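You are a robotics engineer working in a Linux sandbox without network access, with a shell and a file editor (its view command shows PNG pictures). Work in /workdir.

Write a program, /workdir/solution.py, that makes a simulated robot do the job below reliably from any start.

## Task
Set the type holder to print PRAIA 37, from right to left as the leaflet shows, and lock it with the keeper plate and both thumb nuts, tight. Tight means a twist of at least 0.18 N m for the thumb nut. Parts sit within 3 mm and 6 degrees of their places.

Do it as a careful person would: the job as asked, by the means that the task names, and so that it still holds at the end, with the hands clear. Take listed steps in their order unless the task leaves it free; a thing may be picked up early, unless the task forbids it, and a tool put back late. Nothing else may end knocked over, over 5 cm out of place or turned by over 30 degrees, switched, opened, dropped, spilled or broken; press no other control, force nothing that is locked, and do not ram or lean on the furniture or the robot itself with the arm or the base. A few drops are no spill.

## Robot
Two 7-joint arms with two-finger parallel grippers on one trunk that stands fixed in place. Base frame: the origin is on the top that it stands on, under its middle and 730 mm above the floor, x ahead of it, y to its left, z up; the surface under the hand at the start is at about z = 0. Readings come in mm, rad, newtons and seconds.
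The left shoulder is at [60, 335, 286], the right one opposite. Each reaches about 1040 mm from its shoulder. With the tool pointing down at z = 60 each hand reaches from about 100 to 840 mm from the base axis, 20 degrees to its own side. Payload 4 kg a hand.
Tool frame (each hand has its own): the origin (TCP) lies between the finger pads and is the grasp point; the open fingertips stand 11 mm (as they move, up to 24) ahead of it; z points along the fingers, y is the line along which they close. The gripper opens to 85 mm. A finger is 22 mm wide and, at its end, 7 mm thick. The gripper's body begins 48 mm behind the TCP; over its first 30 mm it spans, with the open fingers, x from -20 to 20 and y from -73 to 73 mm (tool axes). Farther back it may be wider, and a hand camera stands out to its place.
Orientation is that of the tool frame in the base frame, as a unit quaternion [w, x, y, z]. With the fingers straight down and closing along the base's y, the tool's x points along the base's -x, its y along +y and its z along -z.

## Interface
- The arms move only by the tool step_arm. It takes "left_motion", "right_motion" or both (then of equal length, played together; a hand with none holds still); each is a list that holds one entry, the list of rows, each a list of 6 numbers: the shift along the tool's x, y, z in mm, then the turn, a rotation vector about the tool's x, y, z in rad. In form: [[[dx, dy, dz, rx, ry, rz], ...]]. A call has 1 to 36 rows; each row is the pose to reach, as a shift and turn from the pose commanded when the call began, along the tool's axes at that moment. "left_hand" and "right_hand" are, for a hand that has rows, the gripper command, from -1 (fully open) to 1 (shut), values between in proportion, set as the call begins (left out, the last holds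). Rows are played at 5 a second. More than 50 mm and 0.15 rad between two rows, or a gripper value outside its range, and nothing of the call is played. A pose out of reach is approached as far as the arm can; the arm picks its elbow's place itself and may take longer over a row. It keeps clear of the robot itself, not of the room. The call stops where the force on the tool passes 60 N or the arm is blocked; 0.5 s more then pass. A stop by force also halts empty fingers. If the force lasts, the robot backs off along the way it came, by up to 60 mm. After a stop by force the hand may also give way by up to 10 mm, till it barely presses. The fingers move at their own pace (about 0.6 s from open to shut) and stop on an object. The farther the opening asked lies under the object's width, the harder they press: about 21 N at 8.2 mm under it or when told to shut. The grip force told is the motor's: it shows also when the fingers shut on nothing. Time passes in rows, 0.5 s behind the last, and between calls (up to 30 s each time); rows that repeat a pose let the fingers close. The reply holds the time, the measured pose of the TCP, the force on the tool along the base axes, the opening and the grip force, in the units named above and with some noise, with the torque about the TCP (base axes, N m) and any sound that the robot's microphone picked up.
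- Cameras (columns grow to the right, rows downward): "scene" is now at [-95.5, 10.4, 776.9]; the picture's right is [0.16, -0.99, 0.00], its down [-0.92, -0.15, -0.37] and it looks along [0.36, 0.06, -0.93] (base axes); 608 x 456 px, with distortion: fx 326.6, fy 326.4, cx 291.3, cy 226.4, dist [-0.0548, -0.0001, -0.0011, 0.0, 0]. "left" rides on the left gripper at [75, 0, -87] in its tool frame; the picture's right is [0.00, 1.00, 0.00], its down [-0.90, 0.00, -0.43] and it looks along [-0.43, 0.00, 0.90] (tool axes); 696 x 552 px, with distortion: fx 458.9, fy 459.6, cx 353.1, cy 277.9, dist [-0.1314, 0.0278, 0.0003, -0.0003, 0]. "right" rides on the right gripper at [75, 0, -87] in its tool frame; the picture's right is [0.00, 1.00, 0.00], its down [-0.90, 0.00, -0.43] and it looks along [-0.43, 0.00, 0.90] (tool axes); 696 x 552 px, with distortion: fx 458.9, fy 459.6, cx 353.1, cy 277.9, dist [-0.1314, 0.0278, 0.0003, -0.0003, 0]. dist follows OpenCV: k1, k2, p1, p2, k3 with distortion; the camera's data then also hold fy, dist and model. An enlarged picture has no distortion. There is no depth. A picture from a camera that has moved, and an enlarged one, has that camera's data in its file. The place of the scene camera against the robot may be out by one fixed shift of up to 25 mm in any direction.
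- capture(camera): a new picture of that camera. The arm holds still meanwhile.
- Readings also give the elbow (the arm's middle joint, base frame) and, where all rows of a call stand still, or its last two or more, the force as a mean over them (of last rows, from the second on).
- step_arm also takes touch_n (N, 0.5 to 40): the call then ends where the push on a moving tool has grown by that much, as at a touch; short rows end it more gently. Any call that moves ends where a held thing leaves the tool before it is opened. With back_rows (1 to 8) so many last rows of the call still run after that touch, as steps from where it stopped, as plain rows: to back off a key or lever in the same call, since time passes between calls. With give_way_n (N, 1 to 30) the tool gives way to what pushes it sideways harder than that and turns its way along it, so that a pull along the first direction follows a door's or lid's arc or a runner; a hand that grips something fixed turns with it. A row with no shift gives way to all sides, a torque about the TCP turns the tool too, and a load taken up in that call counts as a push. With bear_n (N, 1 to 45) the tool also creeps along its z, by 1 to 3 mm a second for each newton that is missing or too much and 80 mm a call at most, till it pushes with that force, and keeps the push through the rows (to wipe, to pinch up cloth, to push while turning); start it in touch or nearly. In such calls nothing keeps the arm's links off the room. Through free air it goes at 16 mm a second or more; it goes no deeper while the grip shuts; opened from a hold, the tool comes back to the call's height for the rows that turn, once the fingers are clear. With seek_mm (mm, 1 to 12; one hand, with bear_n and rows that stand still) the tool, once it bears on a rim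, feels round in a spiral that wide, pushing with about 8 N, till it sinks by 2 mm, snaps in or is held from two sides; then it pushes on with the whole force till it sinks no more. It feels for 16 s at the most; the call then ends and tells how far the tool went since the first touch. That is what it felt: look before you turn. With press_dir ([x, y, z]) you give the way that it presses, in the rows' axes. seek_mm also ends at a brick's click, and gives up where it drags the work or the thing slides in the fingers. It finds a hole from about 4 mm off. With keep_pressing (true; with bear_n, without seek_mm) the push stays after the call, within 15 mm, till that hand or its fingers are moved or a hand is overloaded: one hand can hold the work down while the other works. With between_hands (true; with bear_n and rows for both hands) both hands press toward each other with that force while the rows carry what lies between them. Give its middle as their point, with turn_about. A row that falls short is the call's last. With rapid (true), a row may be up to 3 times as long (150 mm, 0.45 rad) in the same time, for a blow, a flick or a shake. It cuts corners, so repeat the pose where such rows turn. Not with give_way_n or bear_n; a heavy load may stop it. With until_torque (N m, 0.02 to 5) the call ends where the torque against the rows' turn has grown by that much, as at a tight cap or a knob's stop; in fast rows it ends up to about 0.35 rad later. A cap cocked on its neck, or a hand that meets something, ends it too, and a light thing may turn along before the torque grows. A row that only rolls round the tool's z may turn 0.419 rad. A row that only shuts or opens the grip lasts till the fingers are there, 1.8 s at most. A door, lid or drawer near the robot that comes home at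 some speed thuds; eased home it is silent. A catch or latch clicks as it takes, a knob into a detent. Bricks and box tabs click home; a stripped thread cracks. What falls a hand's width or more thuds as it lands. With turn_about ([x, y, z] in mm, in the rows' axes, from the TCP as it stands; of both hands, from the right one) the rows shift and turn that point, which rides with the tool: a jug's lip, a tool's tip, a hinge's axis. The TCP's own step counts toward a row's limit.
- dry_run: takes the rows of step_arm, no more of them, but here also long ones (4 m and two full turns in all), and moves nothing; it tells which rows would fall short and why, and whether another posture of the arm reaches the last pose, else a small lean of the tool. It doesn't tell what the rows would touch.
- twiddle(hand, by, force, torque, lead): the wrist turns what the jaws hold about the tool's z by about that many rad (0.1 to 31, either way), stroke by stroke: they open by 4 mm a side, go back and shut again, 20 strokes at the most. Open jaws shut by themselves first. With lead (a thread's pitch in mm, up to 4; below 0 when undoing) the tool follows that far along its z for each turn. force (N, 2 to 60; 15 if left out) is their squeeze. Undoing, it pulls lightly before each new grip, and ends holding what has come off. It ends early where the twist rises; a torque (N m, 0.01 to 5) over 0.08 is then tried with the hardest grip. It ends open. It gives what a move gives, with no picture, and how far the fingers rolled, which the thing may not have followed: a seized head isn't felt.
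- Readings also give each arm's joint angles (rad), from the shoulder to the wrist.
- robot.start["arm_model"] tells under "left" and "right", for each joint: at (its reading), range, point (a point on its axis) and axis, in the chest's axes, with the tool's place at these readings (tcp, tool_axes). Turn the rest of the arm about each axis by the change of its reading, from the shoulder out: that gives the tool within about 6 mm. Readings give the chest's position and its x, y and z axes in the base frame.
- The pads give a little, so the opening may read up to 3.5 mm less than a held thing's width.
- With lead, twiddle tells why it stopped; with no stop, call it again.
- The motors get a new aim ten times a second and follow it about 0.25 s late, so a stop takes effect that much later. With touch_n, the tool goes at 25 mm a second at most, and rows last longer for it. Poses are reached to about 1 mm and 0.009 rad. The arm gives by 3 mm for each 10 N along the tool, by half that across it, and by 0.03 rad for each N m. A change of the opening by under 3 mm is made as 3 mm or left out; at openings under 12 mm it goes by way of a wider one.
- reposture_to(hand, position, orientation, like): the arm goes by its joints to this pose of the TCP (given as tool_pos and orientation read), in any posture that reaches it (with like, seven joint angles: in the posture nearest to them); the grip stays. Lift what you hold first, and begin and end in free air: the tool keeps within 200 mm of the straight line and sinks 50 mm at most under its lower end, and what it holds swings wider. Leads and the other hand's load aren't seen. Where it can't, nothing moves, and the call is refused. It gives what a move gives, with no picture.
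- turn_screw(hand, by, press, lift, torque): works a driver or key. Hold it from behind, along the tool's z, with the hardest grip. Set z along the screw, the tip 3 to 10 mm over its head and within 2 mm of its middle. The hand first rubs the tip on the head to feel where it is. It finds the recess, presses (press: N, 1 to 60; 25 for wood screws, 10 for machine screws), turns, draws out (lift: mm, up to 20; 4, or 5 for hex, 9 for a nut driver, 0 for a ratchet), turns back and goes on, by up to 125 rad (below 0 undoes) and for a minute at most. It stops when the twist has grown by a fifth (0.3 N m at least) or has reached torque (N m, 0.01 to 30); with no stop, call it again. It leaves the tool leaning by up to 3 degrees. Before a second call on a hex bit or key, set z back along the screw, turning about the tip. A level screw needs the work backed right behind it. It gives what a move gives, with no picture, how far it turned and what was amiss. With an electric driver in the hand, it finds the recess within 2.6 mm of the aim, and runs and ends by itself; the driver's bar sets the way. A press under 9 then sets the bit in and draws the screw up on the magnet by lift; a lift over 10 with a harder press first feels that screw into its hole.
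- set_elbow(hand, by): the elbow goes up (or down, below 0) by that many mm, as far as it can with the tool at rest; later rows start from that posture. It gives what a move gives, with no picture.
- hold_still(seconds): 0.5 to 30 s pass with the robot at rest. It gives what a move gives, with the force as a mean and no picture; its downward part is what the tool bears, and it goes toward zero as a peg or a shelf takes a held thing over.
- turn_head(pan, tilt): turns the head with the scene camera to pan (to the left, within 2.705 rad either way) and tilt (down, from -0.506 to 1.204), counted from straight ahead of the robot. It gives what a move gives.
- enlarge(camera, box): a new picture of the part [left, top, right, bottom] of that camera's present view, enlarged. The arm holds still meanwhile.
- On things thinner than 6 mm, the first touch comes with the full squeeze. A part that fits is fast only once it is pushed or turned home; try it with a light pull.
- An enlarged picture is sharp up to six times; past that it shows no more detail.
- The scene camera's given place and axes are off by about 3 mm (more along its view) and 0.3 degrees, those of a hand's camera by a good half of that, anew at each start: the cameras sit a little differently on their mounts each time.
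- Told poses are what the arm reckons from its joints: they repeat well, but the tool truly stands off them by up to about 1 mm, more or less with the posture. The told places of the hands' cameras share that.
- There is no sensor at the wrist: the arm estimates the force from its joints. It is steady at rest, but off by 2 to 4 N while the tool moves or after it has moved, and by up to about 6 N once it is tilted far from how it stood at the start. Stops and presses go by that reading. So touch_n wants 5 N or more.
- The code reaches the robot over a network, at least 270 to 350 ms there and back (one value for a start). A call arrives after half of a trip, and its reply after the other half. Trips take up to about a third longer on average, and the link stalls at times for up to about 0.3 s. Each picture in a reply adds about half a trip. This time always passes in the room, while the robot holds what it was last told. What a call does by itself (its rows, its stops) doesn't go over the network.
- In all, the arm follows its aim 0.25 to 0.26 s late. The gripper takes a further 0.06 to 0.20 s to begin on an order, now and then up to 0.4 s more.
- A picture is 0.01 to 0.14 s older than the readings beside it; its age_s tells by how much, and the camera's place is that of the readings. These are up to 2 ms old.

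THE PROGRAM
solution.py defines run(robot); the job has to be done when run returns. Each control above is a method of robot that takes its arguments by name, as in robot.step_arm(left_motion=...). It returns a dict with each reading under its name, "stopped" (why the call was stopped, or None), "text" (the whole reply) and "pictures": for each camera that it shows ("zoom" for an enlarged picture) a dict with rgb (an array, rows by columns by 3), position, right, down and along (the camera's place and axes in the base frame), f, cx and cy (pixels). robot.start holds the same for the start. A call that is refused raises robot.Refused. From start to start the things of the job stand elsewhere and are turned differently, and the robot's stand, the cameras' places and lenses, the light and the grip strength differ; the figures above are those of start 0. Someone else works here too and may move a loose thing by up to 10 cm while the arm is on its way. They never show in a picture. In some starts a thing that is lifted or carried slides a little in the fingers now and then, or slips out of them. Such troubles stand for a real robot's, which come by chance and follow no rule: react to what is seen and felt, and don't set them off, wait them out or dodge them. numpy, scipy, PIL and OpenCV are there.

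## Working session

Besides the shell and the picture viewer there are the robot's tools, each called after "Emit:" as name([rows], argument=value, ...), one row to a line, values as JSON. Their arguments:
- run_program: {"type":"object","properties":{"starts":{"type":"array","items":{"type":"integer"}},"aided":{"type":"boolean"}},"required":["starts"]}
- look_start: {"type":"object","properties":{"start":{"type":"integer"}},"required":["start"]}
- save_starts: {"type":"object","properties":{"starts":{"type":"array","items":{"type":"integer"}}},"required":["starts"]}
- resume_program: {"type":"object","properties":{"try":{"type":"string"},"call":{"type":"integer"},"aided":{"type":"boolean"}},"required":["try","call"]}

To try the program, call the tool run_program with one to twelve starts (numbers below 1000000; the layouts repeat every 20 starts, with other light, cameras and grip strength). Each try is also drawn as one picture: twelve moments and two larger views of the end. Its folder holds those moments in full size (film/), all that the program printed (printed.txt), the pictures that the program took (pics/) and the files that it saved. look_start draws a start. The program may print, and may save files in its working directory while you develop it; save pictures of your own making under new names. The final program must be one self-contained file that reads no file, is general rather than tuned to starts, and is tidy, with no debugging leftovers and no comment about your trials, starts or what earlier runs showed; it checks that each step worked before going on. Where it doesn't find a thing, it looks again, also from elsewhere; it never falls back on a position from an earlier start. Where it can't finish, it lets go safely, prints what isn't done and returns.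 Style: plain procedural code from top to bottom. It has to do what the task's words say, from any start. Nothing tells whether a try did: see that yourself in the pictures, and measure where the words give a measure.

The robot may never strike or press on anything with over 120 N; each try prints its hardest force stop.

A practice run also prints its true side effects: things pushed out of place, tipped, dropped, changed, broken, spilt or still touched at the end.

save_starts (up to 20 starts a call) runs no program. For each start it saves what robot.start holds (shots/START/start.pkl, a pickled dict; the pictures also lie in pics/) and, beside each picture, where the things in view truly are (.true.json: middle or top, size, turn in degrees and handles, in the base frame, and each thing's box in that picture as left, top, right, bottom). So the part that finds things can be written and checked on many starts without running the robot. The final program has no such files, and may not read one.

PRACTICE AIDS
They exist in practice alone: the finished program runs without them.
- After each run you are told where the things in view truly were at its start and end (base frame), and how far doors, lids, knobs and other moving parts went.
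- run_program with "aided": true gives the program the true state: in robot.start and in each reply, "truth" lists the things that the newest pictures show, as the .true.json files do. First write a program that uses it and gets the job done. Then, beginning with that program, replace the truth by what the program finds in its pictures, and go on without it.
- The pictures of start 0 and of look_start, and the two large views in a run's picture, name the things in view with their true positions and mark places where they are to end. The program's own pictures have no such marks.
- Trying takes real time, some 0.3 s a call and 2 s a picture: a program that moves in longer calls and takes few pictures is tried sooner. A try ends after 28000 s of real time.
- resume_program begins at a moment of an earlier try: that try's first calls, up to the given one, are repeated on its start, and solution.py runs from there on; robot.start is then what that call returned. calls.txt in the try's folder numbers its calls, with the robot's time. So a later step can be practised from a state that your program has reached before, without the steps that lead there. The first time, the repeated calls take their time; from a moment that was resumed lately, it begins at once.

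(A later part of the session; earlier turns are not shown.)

```bash
cd /workdir/dev; cat src/3_motion.py src/4_survey.py
```

```text
# ---------------------------------------------------------------------------------------------
# Moving the arms
# ---------------------------------------------------------------------------------------------

def tool_pose(w, hand):
    turn = Rotation.from_quat(np.roll(w["now"][hand + "_orientation"], -1))
    return rigid(w["now"][hand + "_tool_pos"], turn.as_rotvec())


def between(a, b, share):
    change = inv(a) @ b
    return a @ rigid(share * change[:3, 3], share * rotvec_of(change))


def rows_to(w, hand, poses):
    changes = [inv(w["aim"][hand]) @ pose for pose in poses]
    return {hand + "_motion": [[np.r_[change[:3, 3], rotvec_of(change)].tolist() for change in changes]]}


def play(w, hand, poses, opening=None, **options):
    """Play poses as rows and keep track of the commanded pose; true if they were played to the end."""
    if opening is not None:
        options[hand + "_hand"] = float(1 - opening / 42.5)
    for rows in np.array_split(np.array(poses), -(-len(poses) // 36)):
        w["now"].update(w["robot"].step_arm(**rows_to(w, hand, rows), **options))
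        log_move(w, hand, rows, options, w["now"])  #DBG
        tool, stopped = tool_pose(w, hand), w["now"]["stopped"]
        if stopped or norm((tool - rows[-1])[:3, 3]) > 15:
            line = [between(a, b, k / 10) for a, b in zip([w["aim"][hand], *rows], rows) for k in range(11)]
            on_line = min(line, key=lambda pose: norm((pose - tool)[:3, 3]))
            w["aim"][hand] = on_line if "on the row's line" in str(stopped) else tool
            return False
        w["aim"][hand] = rows[-1]
    return True


def move(w, hand, waypoints, pace=40.0, opening=None, free=True, **options):
    """Go through waypoints at up to pace mm a row, easing in and out.

    After a move in free air the measured pose corrects the record of the commanded one.
    """
    path = [w["aim"][hand], *waypoints]
    changes = [inv(a) @ b for a, b in zip(path, path[1:])]
    marks = np.cumsum([0] + [max(norm(c[:3, 3]) / pace, norm(rotvec_of(c)) / 0.14, 1e-6) for c in changes])
    count = int(np.ceil(marks[-1] + min(marks[-1], 2)))
    speeds = np.minimum(np.minimum(np.arange(1, count + 1), np.arange(count, 0, -1)), 3)
    places = np.interp(np.cumsum(speeds) / speeds.sum() * marks[-1], marks, np.arange(len(path)))
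    legs = np.minimum(places.astype(int), len(changes) - 1)
    poses = [between(path[leg], path[leg + 1], place - leg) for leg, place in zip(legs, places)]
    arrived = play(w, hand, poses, opening, **options)
    if arrived and free:
        w["aim"][hand] = between(w["aim"][hand], tool_pose(w, hand), 0.5)
    return arrived


def set_jaws(w, hand, opening):
    play(w, hand, [w["aim"][hand]] * 2, opening)


def rise(w, hand, height):
    move(w, hand, [frame(z=height) @ w["aim"][hand]], pace=15)


def polar(hand, tool):
    """A tool pose as bearing and distance of the wrist from the shoulder, height, roll and lean."""
    wrist = tool[:3, 3] - TOOL_LENGTH * tool[:3, 2] - SHOULDER * [1, SIDES[hand], 1]
    bearing = np.arctan2(wrist[1], wrist[0])
    heading = np.arctan2(tool[1, 0] + tool[0, 1], tool[0, 0] - tool[1, 1])
    lean = rotvec_of(tool @ inv(frame(yaw=heading) @ DOWN))
    roll = wrap(SIDES[hand] * (bearing - heading) - ROLL_OFFSET)
    return np.array([bearing, norm(wrist[:2]), tool[2, 3], roll, lean[0], lean[1]])


def from_polar(hand, values):
    bearing, distance, height, roll, *lean = values
    tool = rigid(ANY, (*lean, 0)) @ frame(yaw=bearing - SIDES[hand] * (roll + ROLL_OFFSET)) @ DOWN
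    wrist = SHOULDER[:2] * [1, SIDES[hand]] + distance * np.array([np.cos(bearing), np.sin(bearing)])
    tool[:3, 3] = *(wrist + TOOL_LENGTH * tool[:2, 2]), height
    return tool


def strain(hand, tool):
    """How awkward a pose is for an arm: about 0 at ease, 1 near a limit, infinite out of reach."""
    bearing, distance, height, roll, _, _ = polar(hand, tool)
    lift = height - TOOL_LENGTH * tool[2, 2] - SHOULDER[2]
    span = np.hypot(distance, lift)
    if not (WRIST_REACH[0] < distance and span < WRIST_REACH[1] and abs(roll) < ROLL_LIMIT and abs(bearing) < 1.7):
        return np.inf
    dip = np.arccos((span ** 2 + FOREARM ** 2 - UPPER_ARM ** 2) / (2 * span * FOREARM)) - np.arctan2(lift, distance)
    forearm = [np.cos(dip) * np.cos(bearing), np.cos(dip) * np.sin(bearing), -np.sin(dip)]
    if tool[:3, 2] @ forearm < np.cos(WRIST_BEND):
        return np.inf
    stretch = (2 * span - sum(WRIST_REACH)) / np.ptp(WRIST_REACH)
    return (roll / ROLL_LIMIT) ** 6 + stretch ** 8 + (bearing / 1.6) ** 10


def obstacles(w, but=None):
    """A search tree of points in everything that stands on the table."""
    things = [apply(t["pose"], points_of(t["name"])) for t in w["things"] if t is not but and t["state"] != "held"]
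    return cKDTree(np.vstack(things + [w["clutter"]]))


def clearance(tree, points, enough):
    return min(tree.query(points, distance_upper_bound=enough)[0].min(), enough)


def hand_room(tree, tool, *openings):
    """How much room a hand has, up to 12 mm; its body is given a wider berth than its fingers."""
    fingers = apply(tool, np.vstack([finger_points(opening) for opening in openings]))
    return min(clearance(tree, fingers, 12.0), clearance(tree, apply(tool, wrist_points()), 16.0) - 4)


def route(w, hand, target):
    """Waypoints round the shoulder to the target, as low as they stay well clear of things."""
    start, end = polar(hand, w["aim"][hand]), polar(hand, target)
    joint = w["now"][hand + "_joint angles"][6]
    start[3] = joint + wrap(start[3] - joint)
    load = [apply(t["in_hand"], fill(boxes_of(t["name"]), 12.0)) for t in w["things"] if t["state"] == "held"]
    body = np.vstack([fill(finger_boxes(w["now"][hand + "_opening"]), 12.0), wrist_points(), *load])
    tree, options = obstacles(w), []
    for lift, timing in product((0, 20, 45, 80, 130, 190), (1, 3, 1 / 3)):
        waypoints = []
        for share in np.linspace(0, 1, 25):
            roll_share = share ** timing if timing >= 1 else 1 - (1 - share) ** (1 / timing)
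            values = start + (end - start) * [share, share, share, roll_share, share, share]
            values[2] = max(values[2], min(start[2], end[2]) + lift)
            waypoints.append(from_polar(hand, values))
        points = np.vstack([apply(pose, body) for pose in waypoints])
        room = min(clearance(tree, points, TRAVEL_ROOM), points[:, 2].min())
        options.append((room - 0.02 * lift, waypoints + [target]))
        if room >= TRAVEL_ROOM:
            break
    return max(options, key=lambda option: option[0])[1]


def can_reach(w, hand, waypoints):
    try:
        reply = w["robot"].dry_run(**rows_to(w, hand, waypoints))
    except w["robot"].Refused as refusal:
        log("   dry run refused:", refusal)  #DBG
        return False
    if "would fall short" in reply["text"]: log("   dry run:", reply["text"][:300])  #DBG
    return "would fall short" not in reply["text"]


def park(w, hand):
    """Swing an arm out to its side, clear of the other arm and of the head camera's view."""
    if hand in w["working"]:
        target = from_polar(hand, (SIDES[hand] * 1.5, 310, 260, 0, 0, 0))
        if not move(w, hand, route(w, hand, target), 48):
            rise(w, hand, 60)
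            move(w, hand, route(w, hand, target), 48)
        w["working"].discard(hand)


def take_turn(w, hand):
    for other in w["working"] - {hand}:
        park(w, other)
    w["working"].add(hand)


def travel(w, hand, target, opening=None):
    take_turn(w, hand)
    loaded = any(thing["state"] == "held" for thing in w["things"])
    return move(w, hand, route(w, hand, target), 26 if loaded else 45, opening)


# ---------------------------------------------------------------------------------------------
# Mapping the table and calibrating the cameras
# ---------------------------------------------------------------------------------------------

FROM_AFAR = (6, 6, 1.5, 0.004, 0.004, 0.1)
STANDING = (3, 3, 0.7, 0.004, 0.004, 0.1)
UNCALIBRATED = (8, 8, 15, 0.008, 0.008, 0.1)
JUST_SEEN = (0.2, 0.2, 0.2, 0.002, 0.002, 0.002)
ON_STUD = (1, 1, 1.5, 0.01, 0.01, 0.1)
IN_FINGERS = (1.5, 1.5, 1.5, 0.06, 0.06, 0.06)
SMALL_TURNS = np.radians([-3, 0, 3])


def outline(mask, pic, points):
    cv2.fillConvexPoly(mask, cv2.convexHull(np.round(project(pic, points)).astype(np.int32)), 1)


def regions(mask, smallest):
    """The connected parts of a mask that have at least so many cells, largest first."""
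    _, labels, stats, _ = cv2.connectedComponentsWithStats(mask.astype(np.uint8))
    return [labels == k for k in 1 + np.argsort(-stats[1:, 4]) if stats[k, 4] >= smallest]


def convex(mask):
    hull = cv2.convexHull(cv2.findNonZero(mask.astype(np.uint8)))
    return cv2.fillConvexPoly(np.zeros(mask.shape, np.uint8), hull, 1) > 0


def robot_points():
    """The robot's fixed parts: the camera post with its foot and the two arm bases."""
    angles = np.linspace(0, 2 * np.pi, 32, endpoint=False)
    columns = [(0, 0, 60, 12), (0, 0, 34, 400)] + [(SHOULDER[0], s * SHOULDER[1], 50, 340) for s in (1, -1)]
    return np.array([(x + r * np.cos(a), y + r * np.sin(a), z)
                     for x, y, r, top in columns for a in angles for z in np.arange(top, 0, -10)])


def mask_of(things, pic):
    mask = np.zeros(pic["rgb"].shape[:2], np.uint8)
    for thing in things:
        for box in boxes_of(thing["name"]):
            outline(mask, pic, apply(thing["pose"], fill([box], 500)))
    return mask


def map_clutter(w, pic):
    """Points round everything else on the table, as high as its outline in the picture allows."""
    known = mask_of(w["things"], pic)
    ball = fill([((-1, -1, -1), (1, 1, 1))], 0.7)
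    ball *= 68 / norm(ball, axis=1)[:, None]
    links = [(ANY, 200 * UP)]
    for hand, side in SIDES.items():
        joints = [SHOULDER * [1, side, 0], SHOULDER * [1, side, 1], SHOULDER * [1, side, 1] + [0, 40 * side, 210]]
        links += [(joints[0], joints[1]), (joints[1], joints[2])]
    for a, b in links:
        outline(known, pic, np.vstack([a + ball, b + ball]))
    table = bare_table(pic)
    other = convex(regions(table, 1)[0]) & ~table & (cv2.dilate(known, disc(3)) == 0)
    other = cv2.morphologyEx(other.astype(np.uint8), cv2.MORPH_OPEN, disc(4))
    paper = other & (against_table(pic, pic["rgb"])[0] > -0.15)

    cell = 8.0
    grid = plane_grid(360, 760, cell) + [400, 0, 0]

    def seen(mask, z):
        pixels = project(pic, grid.reshape(-1, 3) + z * UP).reshape(*grid.shape[:2], 2)
        return sample(mask.astype(np.float32), pixels) > 0.5

    tallest = np.zeros(grid.shape[:2])
    for region in regions(seen(other, 0), 1):
        tallest[region] = min(2 * cell * cv2.distanceTransform(region.astype(np.uint8), cv2.DIST_L2, 3).max(), 170)
    for leaflet in map(convex, regions(seen(paper, 0), 400)):
        tallest[leaflet] = LEAFLET_SLOPE * cell * np.cumsum(leaflet, 1)[leaflet]
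    points, standing = [robot_points()], tallest > 0
    for z in np.arange(0, 280, cell):
        standing &= seen(~table, z) & (tallest >= z)
        rim = standing & (cv2.erode(standing.astype(np.uint8), disc(2)) == 0) | standing & (tallest < z + cell)
        points.append(grid[rim] + z * UP)
    w["clutter"] = np.vstack(points)
    w["table"] = grid[seen(table, 0)]


def small_spots(w, pic):
    """Places where something of the size of a slug or a nut stands."""
    cell = 2.0
    grid = plane_grid(370, 620, cell) + [350, 0, 12]
    pixels = project(pic, grid.reshape(-1, 3)).reshape(*grid.shape[:2], 2)
    known = sample(mask_of(w["things"], pic), pixels)
    set_slugs = sample(mask_of([thing for thing in w["things"] if thing["name"] in GLYPHS], pic), pixels)
    off_table = (sample(regions(bare_table(pic), 1)[0].astype(np.float32), pixels) < 0.5).astype(np.uint8)
    large = cv2.dilate(cv2.morphologyEx(off_table, cv2.MORPH_OPEN, disc(11)) | known, disc(2))
    near_table = cv2.erode(off_table, disc(12)) == 0
    loose_brass = (sample(brass(pic).astype(np.float32), pixels) > 0.5) > cv2.dilate(set_slugs, disc(1))
    mask = ((off_table > large) | loose_brass).astype(np.float32)
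    peaks = cv2.GaussianBlur(mask, (0, 0), 7 / cell) - cv2.GaussianBlur(mask, (0, 0), 22 / cell)
    peaks *= near_table | (known > 0)
    spots = []
    while peaks.max() > 0.3:
        row, column = np.unravel_index(peaks.argmax(), peaks.shape)
        spots.append(grid[row, column])
        cv2.circle(peaks, (int(column), int(row)), int(20 / cell), 0, -1)
    return spots


def shift_holder(w, pose):
    """Record where the holder stands; what is set in it goes along."""
    change = frame(*pose[:2, 3], 0, yaw_of(pose)) @ inv(w["holder"]["pose"])
    for thing in w["things"]:
        if thing["state"] == "set":
            thing["pose"] = change @ thing["pose"]


def correct_head_camera(w, change):
    told = w["head_view"]["told"]
    w["correction"]["scene"] = inv(told) @ change @ told @ w["correction"]["scene"]
    w["head_view"]["pose"] = told @ w["correction"]["scene"]


def add_standing(w, name, pose):
    """Record a part that stands on the table; false if it would have to lie on another one."""
    pose = frame(*pose[:2, 3], 0, yaw_of(pose))
    others = np.vstack([apply(thing["pose"], points_of(thing["name"])) for thing in w["things"]])
    if clearance(cKDTree(others), apply(pose, points_of(name) * [0.9, 0.9, 1]), POINT_SPACING) < POINT_SPACING / 2:
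        return False
    w["things"].append({"name": name, "pose": pose, "state": "loose"})
    return True


def find_holder(w, wide):
    """Find the holder in a head camera's picture; the first time this also tells that camera's height."""
    first = not w["things"]
    guess = search(wide, ("holder",), frame(320), 330)[0][2]
    covers = [(guess @ inv(w["holder"]["pose"]) @ place, box) for place, box in set_covers(w)]
    close_up = enlarge(w, wide, guess[:3, 3], 150)
    pose = measure(close_up, "holder", guess, 15, UNCALIBRATED if first else FROM_AFAR, covers=covers)
    if pose is None:
        return False
    if first:
        correct_head_camera(w, frame(z=-pose[2, 3]))
        w["things"].append(w["holder"])
    shift_holder(w, pose)
    return True


def survey(w, head_pose):
    """With both arms aside, find the holder, the parts that stand on the table and the clutter.

    Gives the spots where something else was seen, or None if the holder wasn't found.
    """
    for hand in SIDES:
        park(w, hand)
    w["robot"].turn_head(pan=head_pose[0], tilt=head_pose[1])
    wide = w["head_view"] = capture(w, "scene")
    w["things"] = [thing for thing in w["things"] if thing["state"] == "set"]
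    if not find_holder(w, wide):
        return None
    if "plate" in missing(w):
        pose = measure(wide, "plate", frame(280), 420, FROM_AFAR)
        if pose is not None:
            add_standing(w, "plate", pose)
    close_ups, unexplained = [], []
    for spot in small_spots(w, wide):
        if not any(in_view(pic, [spot], 50)[0] for pic in close_ups):
            close_ups.append(enlarge(w, wide, spot, 105))
        pic = min(close_ups, key=lambda p: abs(project(p, [spot]) / p["rgb"].shape[1::-1] - 0.5).max())
        matches = [search(pic, names, frame(*spot[:2]), 12)[0] for names in (tuple(GLYPHS), ("nut",))]
        score, name, pose = max(matches, key=lambda match: match[0])
        pose, share = fit_edges(pic, name, pose, FROM_AFAR, 1.0)
        if share > 0.4 or score > 0.75: log(f"   spot {spot[:2].round()} {name} score {score:.2f} share {share:.2f} {show(pose)}")  #DBG
        if not (score > 0.7 and share > 0.55 and add_standing(w, name, pose)):
            unexplained.append(spot)
    map_clutter(w, wide)
    log_map(w, wide)  #DBG
    return unexplained


def overlook(hand, place, height, roll, back):
    """A tool pose from which the hand camera looks down on a place."""
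    values = polar(hand, frame(*place[:2, 3], height) @ DOWN)
    values[3] = roll
    return from_polar(hand, values) @ frame(x=-back)


def set_covers(w, but=None):
    """The boxes of the parts in the holder, which hide some of its edges."""
    return [(t["pose"], box) for t in w["things"] if t["state"] == "set" and t is not but and t is not w["holder"]
            for box in boxes_of(t["name"])]


def calibrate(w, hand):
    """Find how a hand camera truly sits on its mount, from three views of the holder."""
    views = []
    for height, roll, back in ((170, 1.7, 45), (115, -0.2, 20), (125, -2.1, 20)):
        if not travel(w, hand, overlook(hand, w["holder"]["pose"], height, roll, back), 85):
            return False
        pic = capture(w, hand)
        pose = measure(pic, "holder", w["holder"]["pose"], 45, UNCALIBRATED, covers=set_covers(w))
        if pose is None:
            return False
        views.append((pic["told"], inv(pic["pose"]) @ pose))
    corners = fill([((-70, -70, 20), (70, 70, 20))], 500)

    def misfit(v):
        wanted = apply(frame(v[6], v[7], 0, v[8]), corners)
        errors = [apply(told @ rigid(v[:3], v[3:6]) @ seen, corners) - wanted for told, seen in views]
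        return np.r_[np.ravel(errors), 0.1 * v[:3], 80 * v[3:6]]

    fit = least_squares(misfit, np.r_[np.zeros(6), pose[:2, 3], yaw_of(pose)])
    log(f"   calibrated {hand}: {fit.x.round(4).tolist()} worst {abs(fit.fun[:-6]).max():.2f}")  #DBG
    if abs(fit.fun).max() > 1.5:
        return False
    holder = frame(*fit.x[6:8], 0, fit.x[8])
    if not w["calibrated"]:
        change = frame(*(holder - w["holder"]["pose"])[:2, 3])
        correct_head_camera(w, change)
        for thing in w["things"]:
            thing["pose"] = change @ thing["pose"]
        map_clutter(w, w["head_view"])
    shift_holder(w, holder)
    w["correction"][hand] = rigid(fit.x[:3], fit.x[3:6])
    w["calibrated"].add(hand)
    return True
```

```bash
cd /workdir/dev; cat src/5_fallen.py src/7_job.py
```

```text
# ---------------------------------------------------------------------------------------------
# Finding a part that the head camera misses, however it lies, by its edges in several close views
# ---------------------------------------------------------------------------------------------

@cache
def wireframe(name):
    """Edge rows round all faces of a part, about its middle."""
    if name == "nut":
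        rims = [ring((0, 0, z), NUT_RADIUS, 0, 20, NUT_LOBE) for z in (NUT_TOP, COLLAR_TOP)]
        upper = np.vstack([rims[0], ring((0, 0, NUT_TOP), NUT_BORE, 0, 8)])
        lower = np.vstack([rims[1], ring(ANY, NUT_BORE, 0, 8), ring(ANY, COLLAR_RADIUS, 0, 12)])
        walls = np.vstack([*rims, lower[-12:], *(edge(a, b, UP, count=1, trim=0.5) for a, b
                                                 in zip(rims[0][::2, :3], rims[1][::2, :3]))])
        lower[:, 6:9], walls[:, 6:9] = -UP, walls[:, :3] * [1, 1, 0] / NUT_RADIUS
        rows = np.vstack([upper, lower, walls])
    elif name == "plate":
        rows = np.vstack([edges_of(name)[::5], *(edge(a, b, out, count=5) for z in (0, PLATE_TOP)
                                                 for a, b, out in sides(-PLATE_X, PLATE_X, PLATE_Y, z))])
    else:
        x, rows = WIDTHS[name] / 2, []
        for y, rim, cap, face in ((FOOT_Y, BEVEL_HEIGHT, 0, -UP), (BODY_Y, FACE_TOP - BEVEL_HEIGHT, FACE_TOP, UP)):
            rows += [edge(a, b, face, count=3, trim=0.2)
                     for a, b, _ in sides(BEVEL_WIDTH - x, x - BEVEL_WIDTH, y - BEVEL_WIDTH, cap)]
            for (a, b, out), (c, d, _) in zip(sides(-x, x, y, rim), sides(-x, x, y, FOOT_TOP)):
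                ends = [(a, b), (a, c), (b, d)] + [(c, d)] * int(abs(out[1]))
                rows += [edge(p, q, out, count=4, trim=0.15) for p, q in ends]
        rows = np.vstack(rows)
    return np.c_[apply(inv(middle_of(name)), rows[:, :3]), rows[:, 3:9]].reshape(-1, 3, 3)


def plausible(w, pic, name):
    """Where in a picture a part may be, going by its colour and by what else is known to be there."""
    bright = against_table(pic, pic["rgb"])[0]
    own = brass(pic) | (bright < {"plate": np.inf, "nut": -0.4}.get(name, -np.inf))
    own = cv2.morphologyEx(own.astype(np.uint8), cv2.MORPH_CLOSE, disc(5))
    others = mask_of([thing for thing in w["things"] if thing["name"] not in ("holder", "plate")], pic)
    for tool, box in pic["covers"]:
        outline(others, pic, apply(tool, fill([box], 500)))
    return own & (cv2.dilate(others, disc(3)) == 0)


def edge_distances(pic, mask):
    """For each of 12 directions, how far each pixel is from an edge near the mask that faces that way."""
    edges = (cv2.Canny(pic["rgb"].astype(np.uint8), 16, 32, L2gradient=True) > 0) & (cv2.dilate(mask, disc(9)) > 0)
    dx, dy = (cv2.Sobel(pic["rgb"], -1, *order) for order in ((1, 0), (0, 1)))
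    facing = np.angle(np.square(dx + 1j * dy).sum(2)) / 2
    return np.array([cv2.distanceTransform(np.uint8(~edges | (abs(wrap(facing - k * np.pi / 12, np.pi)) > 0.35)),
                                           cv2.DIST_L2, 3) for k in range(12)])


def edge_match(views, name, centres, turns, reach):
    """For many poses of a part at once, how well its edges lie within reach pixels of those seen, up to 1."""
    wire = np.einsum("nij,mkj->knmi", turns, wireframe(name), optimize=True)
    wire[0] += centres[:, None]
    total, count = 0, 10
    for pic, distances in views:
        rays = wire[0] - pic["pose"][:3, 3]
        x, y = (project(pic, wire[0].reshape(-1, 3)).T + 0.5).astype(int).reshape(2, *rays.shape[:2])
        normals = np.cross(rays, wire[1]) @ pic["pose"][:3, :2]
        facing = np.round(np.arctan2(normals[..., 1], normals[..., 0]) * 12 / np.pi).astype(int) % 12
        gaps = distances[facing, y.clip(0, distances.shape[1] - 1), x.clip(0, distances.shape[2] - 1)]
        weights = np.clip(-np.einsum("nmi,nmi->nm", rays, wire[2]) / norm(rays[:, :1], axis=2), 0, 0.7)
        total, count = total + (weights / (1 + (gaps / reach) ** 2)).sum(1), count + weights.sum(1)
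    return total / (count - 9) + 0.03 * np.minimum(wire[0, ..., 2].min(1) + 0.5, 0)


def locate(w, pics, name, spot):
    """The pose of a part near a spot, by a random search that narrows on the best poses; or None."""
    masks = [plausible(w, pic, name) for pic in pics]
    cells = fill([((-56, -56, 4), (56, 56, 52))], 4.0) + spot * [1, 1, 0]
    votes = sum(sample(mask, project(pic, cells)[None])[0] * in_view(pic, cells) for pic, mask in zip(pics, masks))
    known = cKDTree(np.vstack([apply(thing["pose"], points_of(thing["name"])) for thing in w["things"]]))
    odds = np.maximum(votes - 1.0, 0) ** 3 * (known.query(cells)[0] > 3) * np.exp(-norm((cells - spot)[:, :2], axis=1) / 25)
    if np.count_nonzero(odds) < 30:
        return None
    views = [(pic, edge_distances(pic, mask)) for pic, mask in zip(pics, masks)]
    random = np.random.default_rng(len(w["failures"]))
    arms = norm(np.cross(abs(wireframe(name)[:, 0]).max(0), np.eye(3)), axis=1)
    resting = [(frame(yaw=yaw) @ stance)[:3, :3] for stance in stances(name) for yaw in np.radians(range(0, 360, 3))]
    centres, turns = random.choice(cells, 6000, p=odds / odds.sum()), random.choice(resting, 6000)
    for size, keep in zip(np.geomspace(5, 0.25, 45), np.geomspace(1200, 12, 45).astype(int)):
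        count = len(centres)
        steps = size * random.normal(size=(count, max(1500 // count, 2), 6)) * random.integers(2, size=(count, 1, 6))
        steps[:, 0] = 0
        nudges = Rotation.from_rotvec((steps[..., 3:] / arms).reshape(-1, 3)).as_matrix().reshape(count, -1, 3, 3)
        centres, turns = (centres[:, None] + steps[..., :3]).reshape(-1, 3), (turns[:, None] @ nudges).reshape(-1, 3, 3)
        scores = edge_match(views, name, centres, turns, 1 + 1.5 * size)
        best = scores.reshape(count, -1).argmax(1) + np.arange(count) * steps.shape[1]
        best = best[np.argsort(-scores[best])[:keep]]
        centres, turns = centres[best], turns[best]
    pose = rigid(centres[0], rotvec_of(turns[0])) @ inv(middle_of(name))
    log(f"   outline {name} quality {scores.max():.2f} middle {centres[0].round(1)} tilt {np.degrees(tilt_of(pose)):.0f} z {pose[:3, 2].round(2)} x {pose[:3, 0].round(2)} low {apply(pose, points_of(name))[:, 2].min():.1f}")  #DBG
    w["located"] = pose  #DBG
    if name == "nut":
        pose = pose @ frame(yaw=np.arctan2(pose[2, 1], pose[2, 0]))
    return pose if scores.max() > 0.6 else None


def look_round(w, name, spot):
    """Look at a spot from three sides with a hand camera; gives the part's pose if it lies near it."""
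    tree = obstacles(w)
    tours = {hand: [overlook(hand, frame(*spot[:2]), 125, roll, -10) for roll in (1.9, 0, -1.9)] for hand in SIDES}
    tours = {hand: [tool for tool in tour if strain(hand, tool) < 3 and hand_room(tree, tool, 85) > 8]
             for hand, tour in tours.items()}
    hand = max(SIDES, key=lambda hand: (len(tours[hand]), hand in w["calibrated"], hand in w["working"]))
    if len(tours[hand]) < 2 or not (hand in w["calibrated"] or calibrate(w, hand)):
        return None
    pics = [capture(w, hand) for tool in tours[hand] if travel(w, hand, tool, 85)]
    log_views(w, name, spot, pics)  #DBG
    return locate(w, pics, name, spot) if len(pics) > 1 else None


def missing(w):
    """The parts of the job that aren't on the map."""
    wanted = Counter(step["name"] for step in list_steps())
    return list((wanted - Counter(thing["name"] for thing in w["things"])).elements())


def take_stock(w, head_pose):
    """Map the table anew, and seek what is missing from close by, first where a part was last held."""
    spots = survey(w, head_pose)
    if spots is None:
        return False
    if w["last_place"] is not None:
        spots = [w["last_place"], *sorted(spots, key=lambda spot: norm(spot - w["last_place"]))]
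    studs = [w["holder"]["pose"] @ frame(x) for x in (STUD_X, -STUD_X)]
    for name in missing(w):
        for spot in spots[:6]:
            pose = look_round(w, name, spot)
            if pose is not None:
                screwed_on = name == "nut" and min(apart(pose, stud) for stud in studs) < 3
                w["things"].append({"name": name, "pose": pose, "state": "caught" if screwed_on else "loose"})
                break
    return True


# ---------------------------------------------------------------------------------------------
# Setting the parts
# ---------------------------------------------------------------------------------------------

@cache
def list_steps():
    """The parts in the leaflet's order, with their places in the holder."""
    steps = []
    for text, left, right in POCKETS:
        for k, name in enumerate(text):
            right -= WIDTHS[name]
            steps.append({"name": name, "place": frame(right + WIDTHS[name] / 2, 0, POCKET_FLOOR),
                          "slack": right - left, "beside": k > 0})
    steps.append({"name": "plate", "place": frame(z=HOLDER_TOP), "beside": False})
    steps += [{"name": "nut", "place": frame(x, 0, HOLDER_TOP + PLATE_TOP), "beside": False} for x in (STUD_X, -STUD_X)]
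    return [{**step, "grips": setting_grips(step["name"], step["place"], step["beside"])} for step in steps]


def all_covers(w, plan, pic):
    """The boxes of the parts in the holder and of the one in the fingers."""
    thing = plan["thing"]
    return set_covers(w) + [(pic["tool"] @ thing["in_hand"], (np.array(low) - 2, np.array(high) + 2))
                            for low, high in boxes_of(thing["name"])]


def bring_over(w, plan, lookout, hover):
    """Carry the part to hover over the holder, measuring the holder on the way and then the part.

    Gives the holder's pose, or None if the part was lost or the holder isn't where it was.
    """
    hand, thing, holder = plan["hand"], plan["thing"], w["holder"]["pose"]
    if not (holding(w, plan) and travel(w, hand, holder @ lookout @ inv(thing["in_hand"]))):
        return None
    pic = capture(w, hand)
    holder = measure(pic, "holder", holder, 15, STANDING, SMALL_TURNS, all_covers(w, plan, pic))
    if holder is None:
        w["mapped"] = False
        return None
    shift_holder(w, holder)
    if not (move(w, hand, [holder @ hover @ inv(thing["in_hand"])], 20) and holding(w, plan)):
        return None
    pic = capture(w, hand)
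    if not check_hold(w, plan, pic):
        return None
    closer, share = best_fit(pic, "holder", holder, JUST_SEEN, 1.0, all_covers(w, plan, pic))
    log(f"   holder share {share:.2f} {show(closer)}")  #DBG
    return between(holder, closer, 0.5) if share > 0.6 else holder


def guide(w, plan, holder, places, pace, **options):
    """Move the held part through poses given in the holder's frame."""
    hold = inv(plan["thing"]["in_hand"])
    done = move(w, plan["hand"], [holder @ place @ hold for place in places], pace, **options)
    log(f"      part at {show(reached(w, plan, holder))} for {show(places[-1])}")  #DBG
    return done


def reached(w, plan, holder):
    """Where the held part is in the holder's frame, by the arm's reading."""
    return inv(holder) @ tool_pose(w, plan["hand"]) @ plan["thing"]["in_hand"]


def ease_down(w, plan, holder, target, wiggles):
    """Lower the held part to the target, wiggling it if it is caught on the way."""
    for size in (0.6, 1.0, 1.5, None):
        guide(w, plan, holder, [target], 1.5, free=False, touch_n=7)
        height = (reached(w, plan, holder) - target)[2, 3]
        if height < 1.5 or size is None or not holding(w, plan):
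            break
        pressed = frame(z=max(height - 2, 0)) @ target
        guide(w, plan, holder, [pressed @ frame(*size * np.array(v)) for v in wiggles] + [pressed], 0.8, free=False)
    return holding(w, plan) and height < 1.5


def camera_side(plan):
    """Toward which end of the holder the hand camera stands when the part is set."""
    return np.sign((plan["place"] @ plan["hold"])[0, 0])


def in_place(pose, place):
    error = inv(place) @ pose
    log(f"   VERIFY {show(error)}")  #DBG
    return norm(error[:2, 3]) < 2.2 and abs(error[2, 3]) < 1.5 and norm(rotvec_of(error)) < 0.06


def verify(w, plan, holder):
    """Look whether the part that was let go sits in its place."""
    thing = plan["thing"]
    thing["pose"] = holder @ plan["place"]
    pose = look_at(w, plan["hand"], thing, 5, SMALL_TURNS)
    thing["pose"] = w["holder"]["pose"] @ plan["place"]
    return pose is not None and in_place(pose, holder @ plan["place"])


def set_slug(w, plan, slack):
    """Lower a slug into the pocket, which has that much room to spare, and slide it up to the right."""
    place = plan["place"]
    aside = frame(x=-6) @ place
    lookout = frame(x=30 * camera_side(plan) - place[0, 3], z=42) @ place
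    holder = bring_over(w, plan, lookout, frame(z=32) @ aside)
    if holder is None:
        return False
    rim = HOLDER_TOP - POCKET_FLOOR
    entry = frame(x=-min(slack / 2, 2.0)) @ place
    way_down = [frame(z=29) @ aside, frame(z=rim + 3) @ aside, frame(z=rim + 2) @ entry]
    if not (guide(w, plan, holder, way_down, 5, touch_n=8)
            and ease_down(w, plan, holder, frame(z=0.3) @ entry, [(0, 1), (-0.5, -1), (0.5, 0)])):
        return False
    if slack > 4:
        guide(w, plan, holder, [frame(x=0.5, z=0.2) @ place], 1.0, free=False)
    let_go(w, plan, "set")
    return verify(w, plan, holder)


def set_plate(w, plan):
    place = plan["place"]
    holder = bring_over(w, plan, frame(30 * camera_side(plan), -50, 42) @ place, frame(z=32) @ place)
    wiggles = [(0, 1), (1, 0), (0, -1), (-1, 0), (0, 0, 0, 0.012), (0, 0, 0, -0.012)]
    if not (holder is not None
            and guide(w, plan, holder, [frame(z=STUD_TOP - HOLDER_TOP + 2.5) @ place], 3, touch_n=8)
            and ease_down(w, plan, holder, place, wiggles)):
        return False
    let_go(w, plan, "set")
    return verify(w, plan, holder)


def nut_height(w, hand, seat, guess):
    """How high a nut on its stud stands over its seat, or None if it isn't seen there."""
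    pic = enlarge(w, capture(w, hand), apply(seat, (guess + 12) * UP), 24)
    fits = [fit_edges(pic, "nut", seat @ frame(z=height, yaw=turn), ON_STUD, 1.5)
            for height in {guess, 1, 3, 5} for turn in (-0.21, 0, 0.21)]
    pose, share = max(fits, key=lambda fit: fit[1])
    log(f"   nut {show(inv(seat) @ pose)} share {share:.2f}")  #DBG
    return (pose - seat)[2, 3] if share > 0.6 and apart(pose, seat) < 2 else None


def spin(w, plan, turn, twist):
    """Turn the nut between the fingers; gives how far it should have sunk and whether it resisted."""
    hand = plan["hand"]
    reply = w["robot"].twiddle(hand=hand, by=float(turn), force=20, torque=twist, lead=float(np.sign(turn) * PITCH))
    w["now"].update(reply)
    w["aim"][hand] = tool_pose(w, hand)
    log_move(w, hand, [w["aim"][hand]], {"twiddle": turn, "t": twist, "r": reply.get("fingers rolled", 0)}, reply)  #DBG
    if reply[hand + "_opening"] < plan["opening"] - 3:
        set_jaws(w, hand, plan["opening"])
    return reply.get("fingers rolled", 0) / (2 * np.pi) * PITCH, "torque asked for" in str(reply["stopped"])


def tighten(w, plan, seat):
    """Run a nut down its thread; true once it sits on the plate and has taken the full twist."""
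    hand, height, twist = plan["hand"], THREAD, FIRM_TWIST
    for _ in range(10):
        turn = max(height, 0) / PITCH * 2 * np.pi + 3
        last = turn < 19
        sunk, resisted = spin(w, plan, turn, twist) if last else spin(w, plan, 15, RUNNING_TWIST)
        if last and not resisted and height < 0.8:
            twist = LEAST_TWIST
        guess = max(height - sunk, 0)
        if resisted and guess > 3:
            spin(w, plan, -8, FIRM_TWIST)
        height = nut_height(w, hand, seat, guess)
        if height is None:
            rise(w, hand, 30)
            height = nut_height(w, hand, seat, guess)
        if height is None:
            return False
        if last and resisted and height < 1.2:
            return True
        nut = frame(*seat[:3, 3] + height * UP, yaw_of(w["aim"][hand] @ inv(plan["hold"])))
        move(w, hand, [nut @ plan["hold"]], 4)
    return False


def set_nut(w, plan):
    place = plan["place"]
    back = frame(*-25 * (place @ plan["hold"])[:2, 0], 30)
    holder = bring_over(w, plan, back @ place, frame(z=24) @ place)
    if not (holder is not None
            and guide(w, plan, holder, [frame(z=STUD_TOP + 2.5 - place[2, 3]) @ place], 3, touch_n=8)
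            and ease_down(w, plan, holder, frame(z=THREAD - 0.5) @ place, [(0, 1), (1, 0), (0, -1), (-1, 0)])):
        return False
    tight = tighten(w, plan, holder @ place)
    let_go(w, plan, "set")
    plan["thing"]["pose"] = w["holder"]["pose"] @ place
    return tight


def set_part(w, plan, step):
    if step["name"] == "plate":
        return set_plate(w, plan)
    if step["name"] == "nut":
        return set_nut(w, plan)
    return set_slug(w, plan, step["slack"])


def install(w, step):
    """Get one part into its place, looking again and trying again where something goes amiss."""
    fruitless = 0
    for _ in range(ATTEMPTS):
        checkpoint(w)  #DBG
        if not w["mapped"]:
            w["mapped"] = take_stock(w, HEAD_POSES[max(fruitless - 1, 0)])
        plan = plan_pick(w, step) if w["mapped"] else None
        if plan is None:
            fruitless, w["mapped"] = fruitless + 1, False
            if fruitless > len(HEAD_POSES):
                break
        elif plan["hand"] not in w["calibrated"]:
            w["mapped"] = calibrate(w, plan["hand"])
        elif pick(w, plan):
            sabotage(w, plan)  #DBG
            if plan["place"] is not None:
                if set_part(w, plan, step):
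                    return True
                w["failures"].append((plan["hand"], plan["end"], 0.5))
            put_down(w, plan)
    return False


def run(robot):
    w = {"robot": robot, "now": dict(robot.start), "holder": {"name": "holder", "pose": frame(), "state": "set"},
         "things": [], "clutter": robot_points(), "failures": [], "last_place": None, "mapped": False,
         "working": set(SIDES), "calibrated": set(), "mounts": {hand: [] for hand in SIDES},
         "correction": {camera: np.eye(4) for camera in ("scene", *SIDES)}}
    w["aim"] = {hand: tool_pose(w, hand) for hand in SIDES}
    w = restore(w)  #DBG
    steps = list_steps()
    steps = steps[max(sum(thing["state"] == "set" for thing in w["things"]) - 1, 0):]  #DBG
    while steps and install(w, steps[0]):
        steps = steps[1:]
    for hand in SIDES:
        park(w, hand)
    if steps:
        print("Not done. Still to be set:", ", ".join(step["name"] for step in steps))
    summary(w)  #DBG
```

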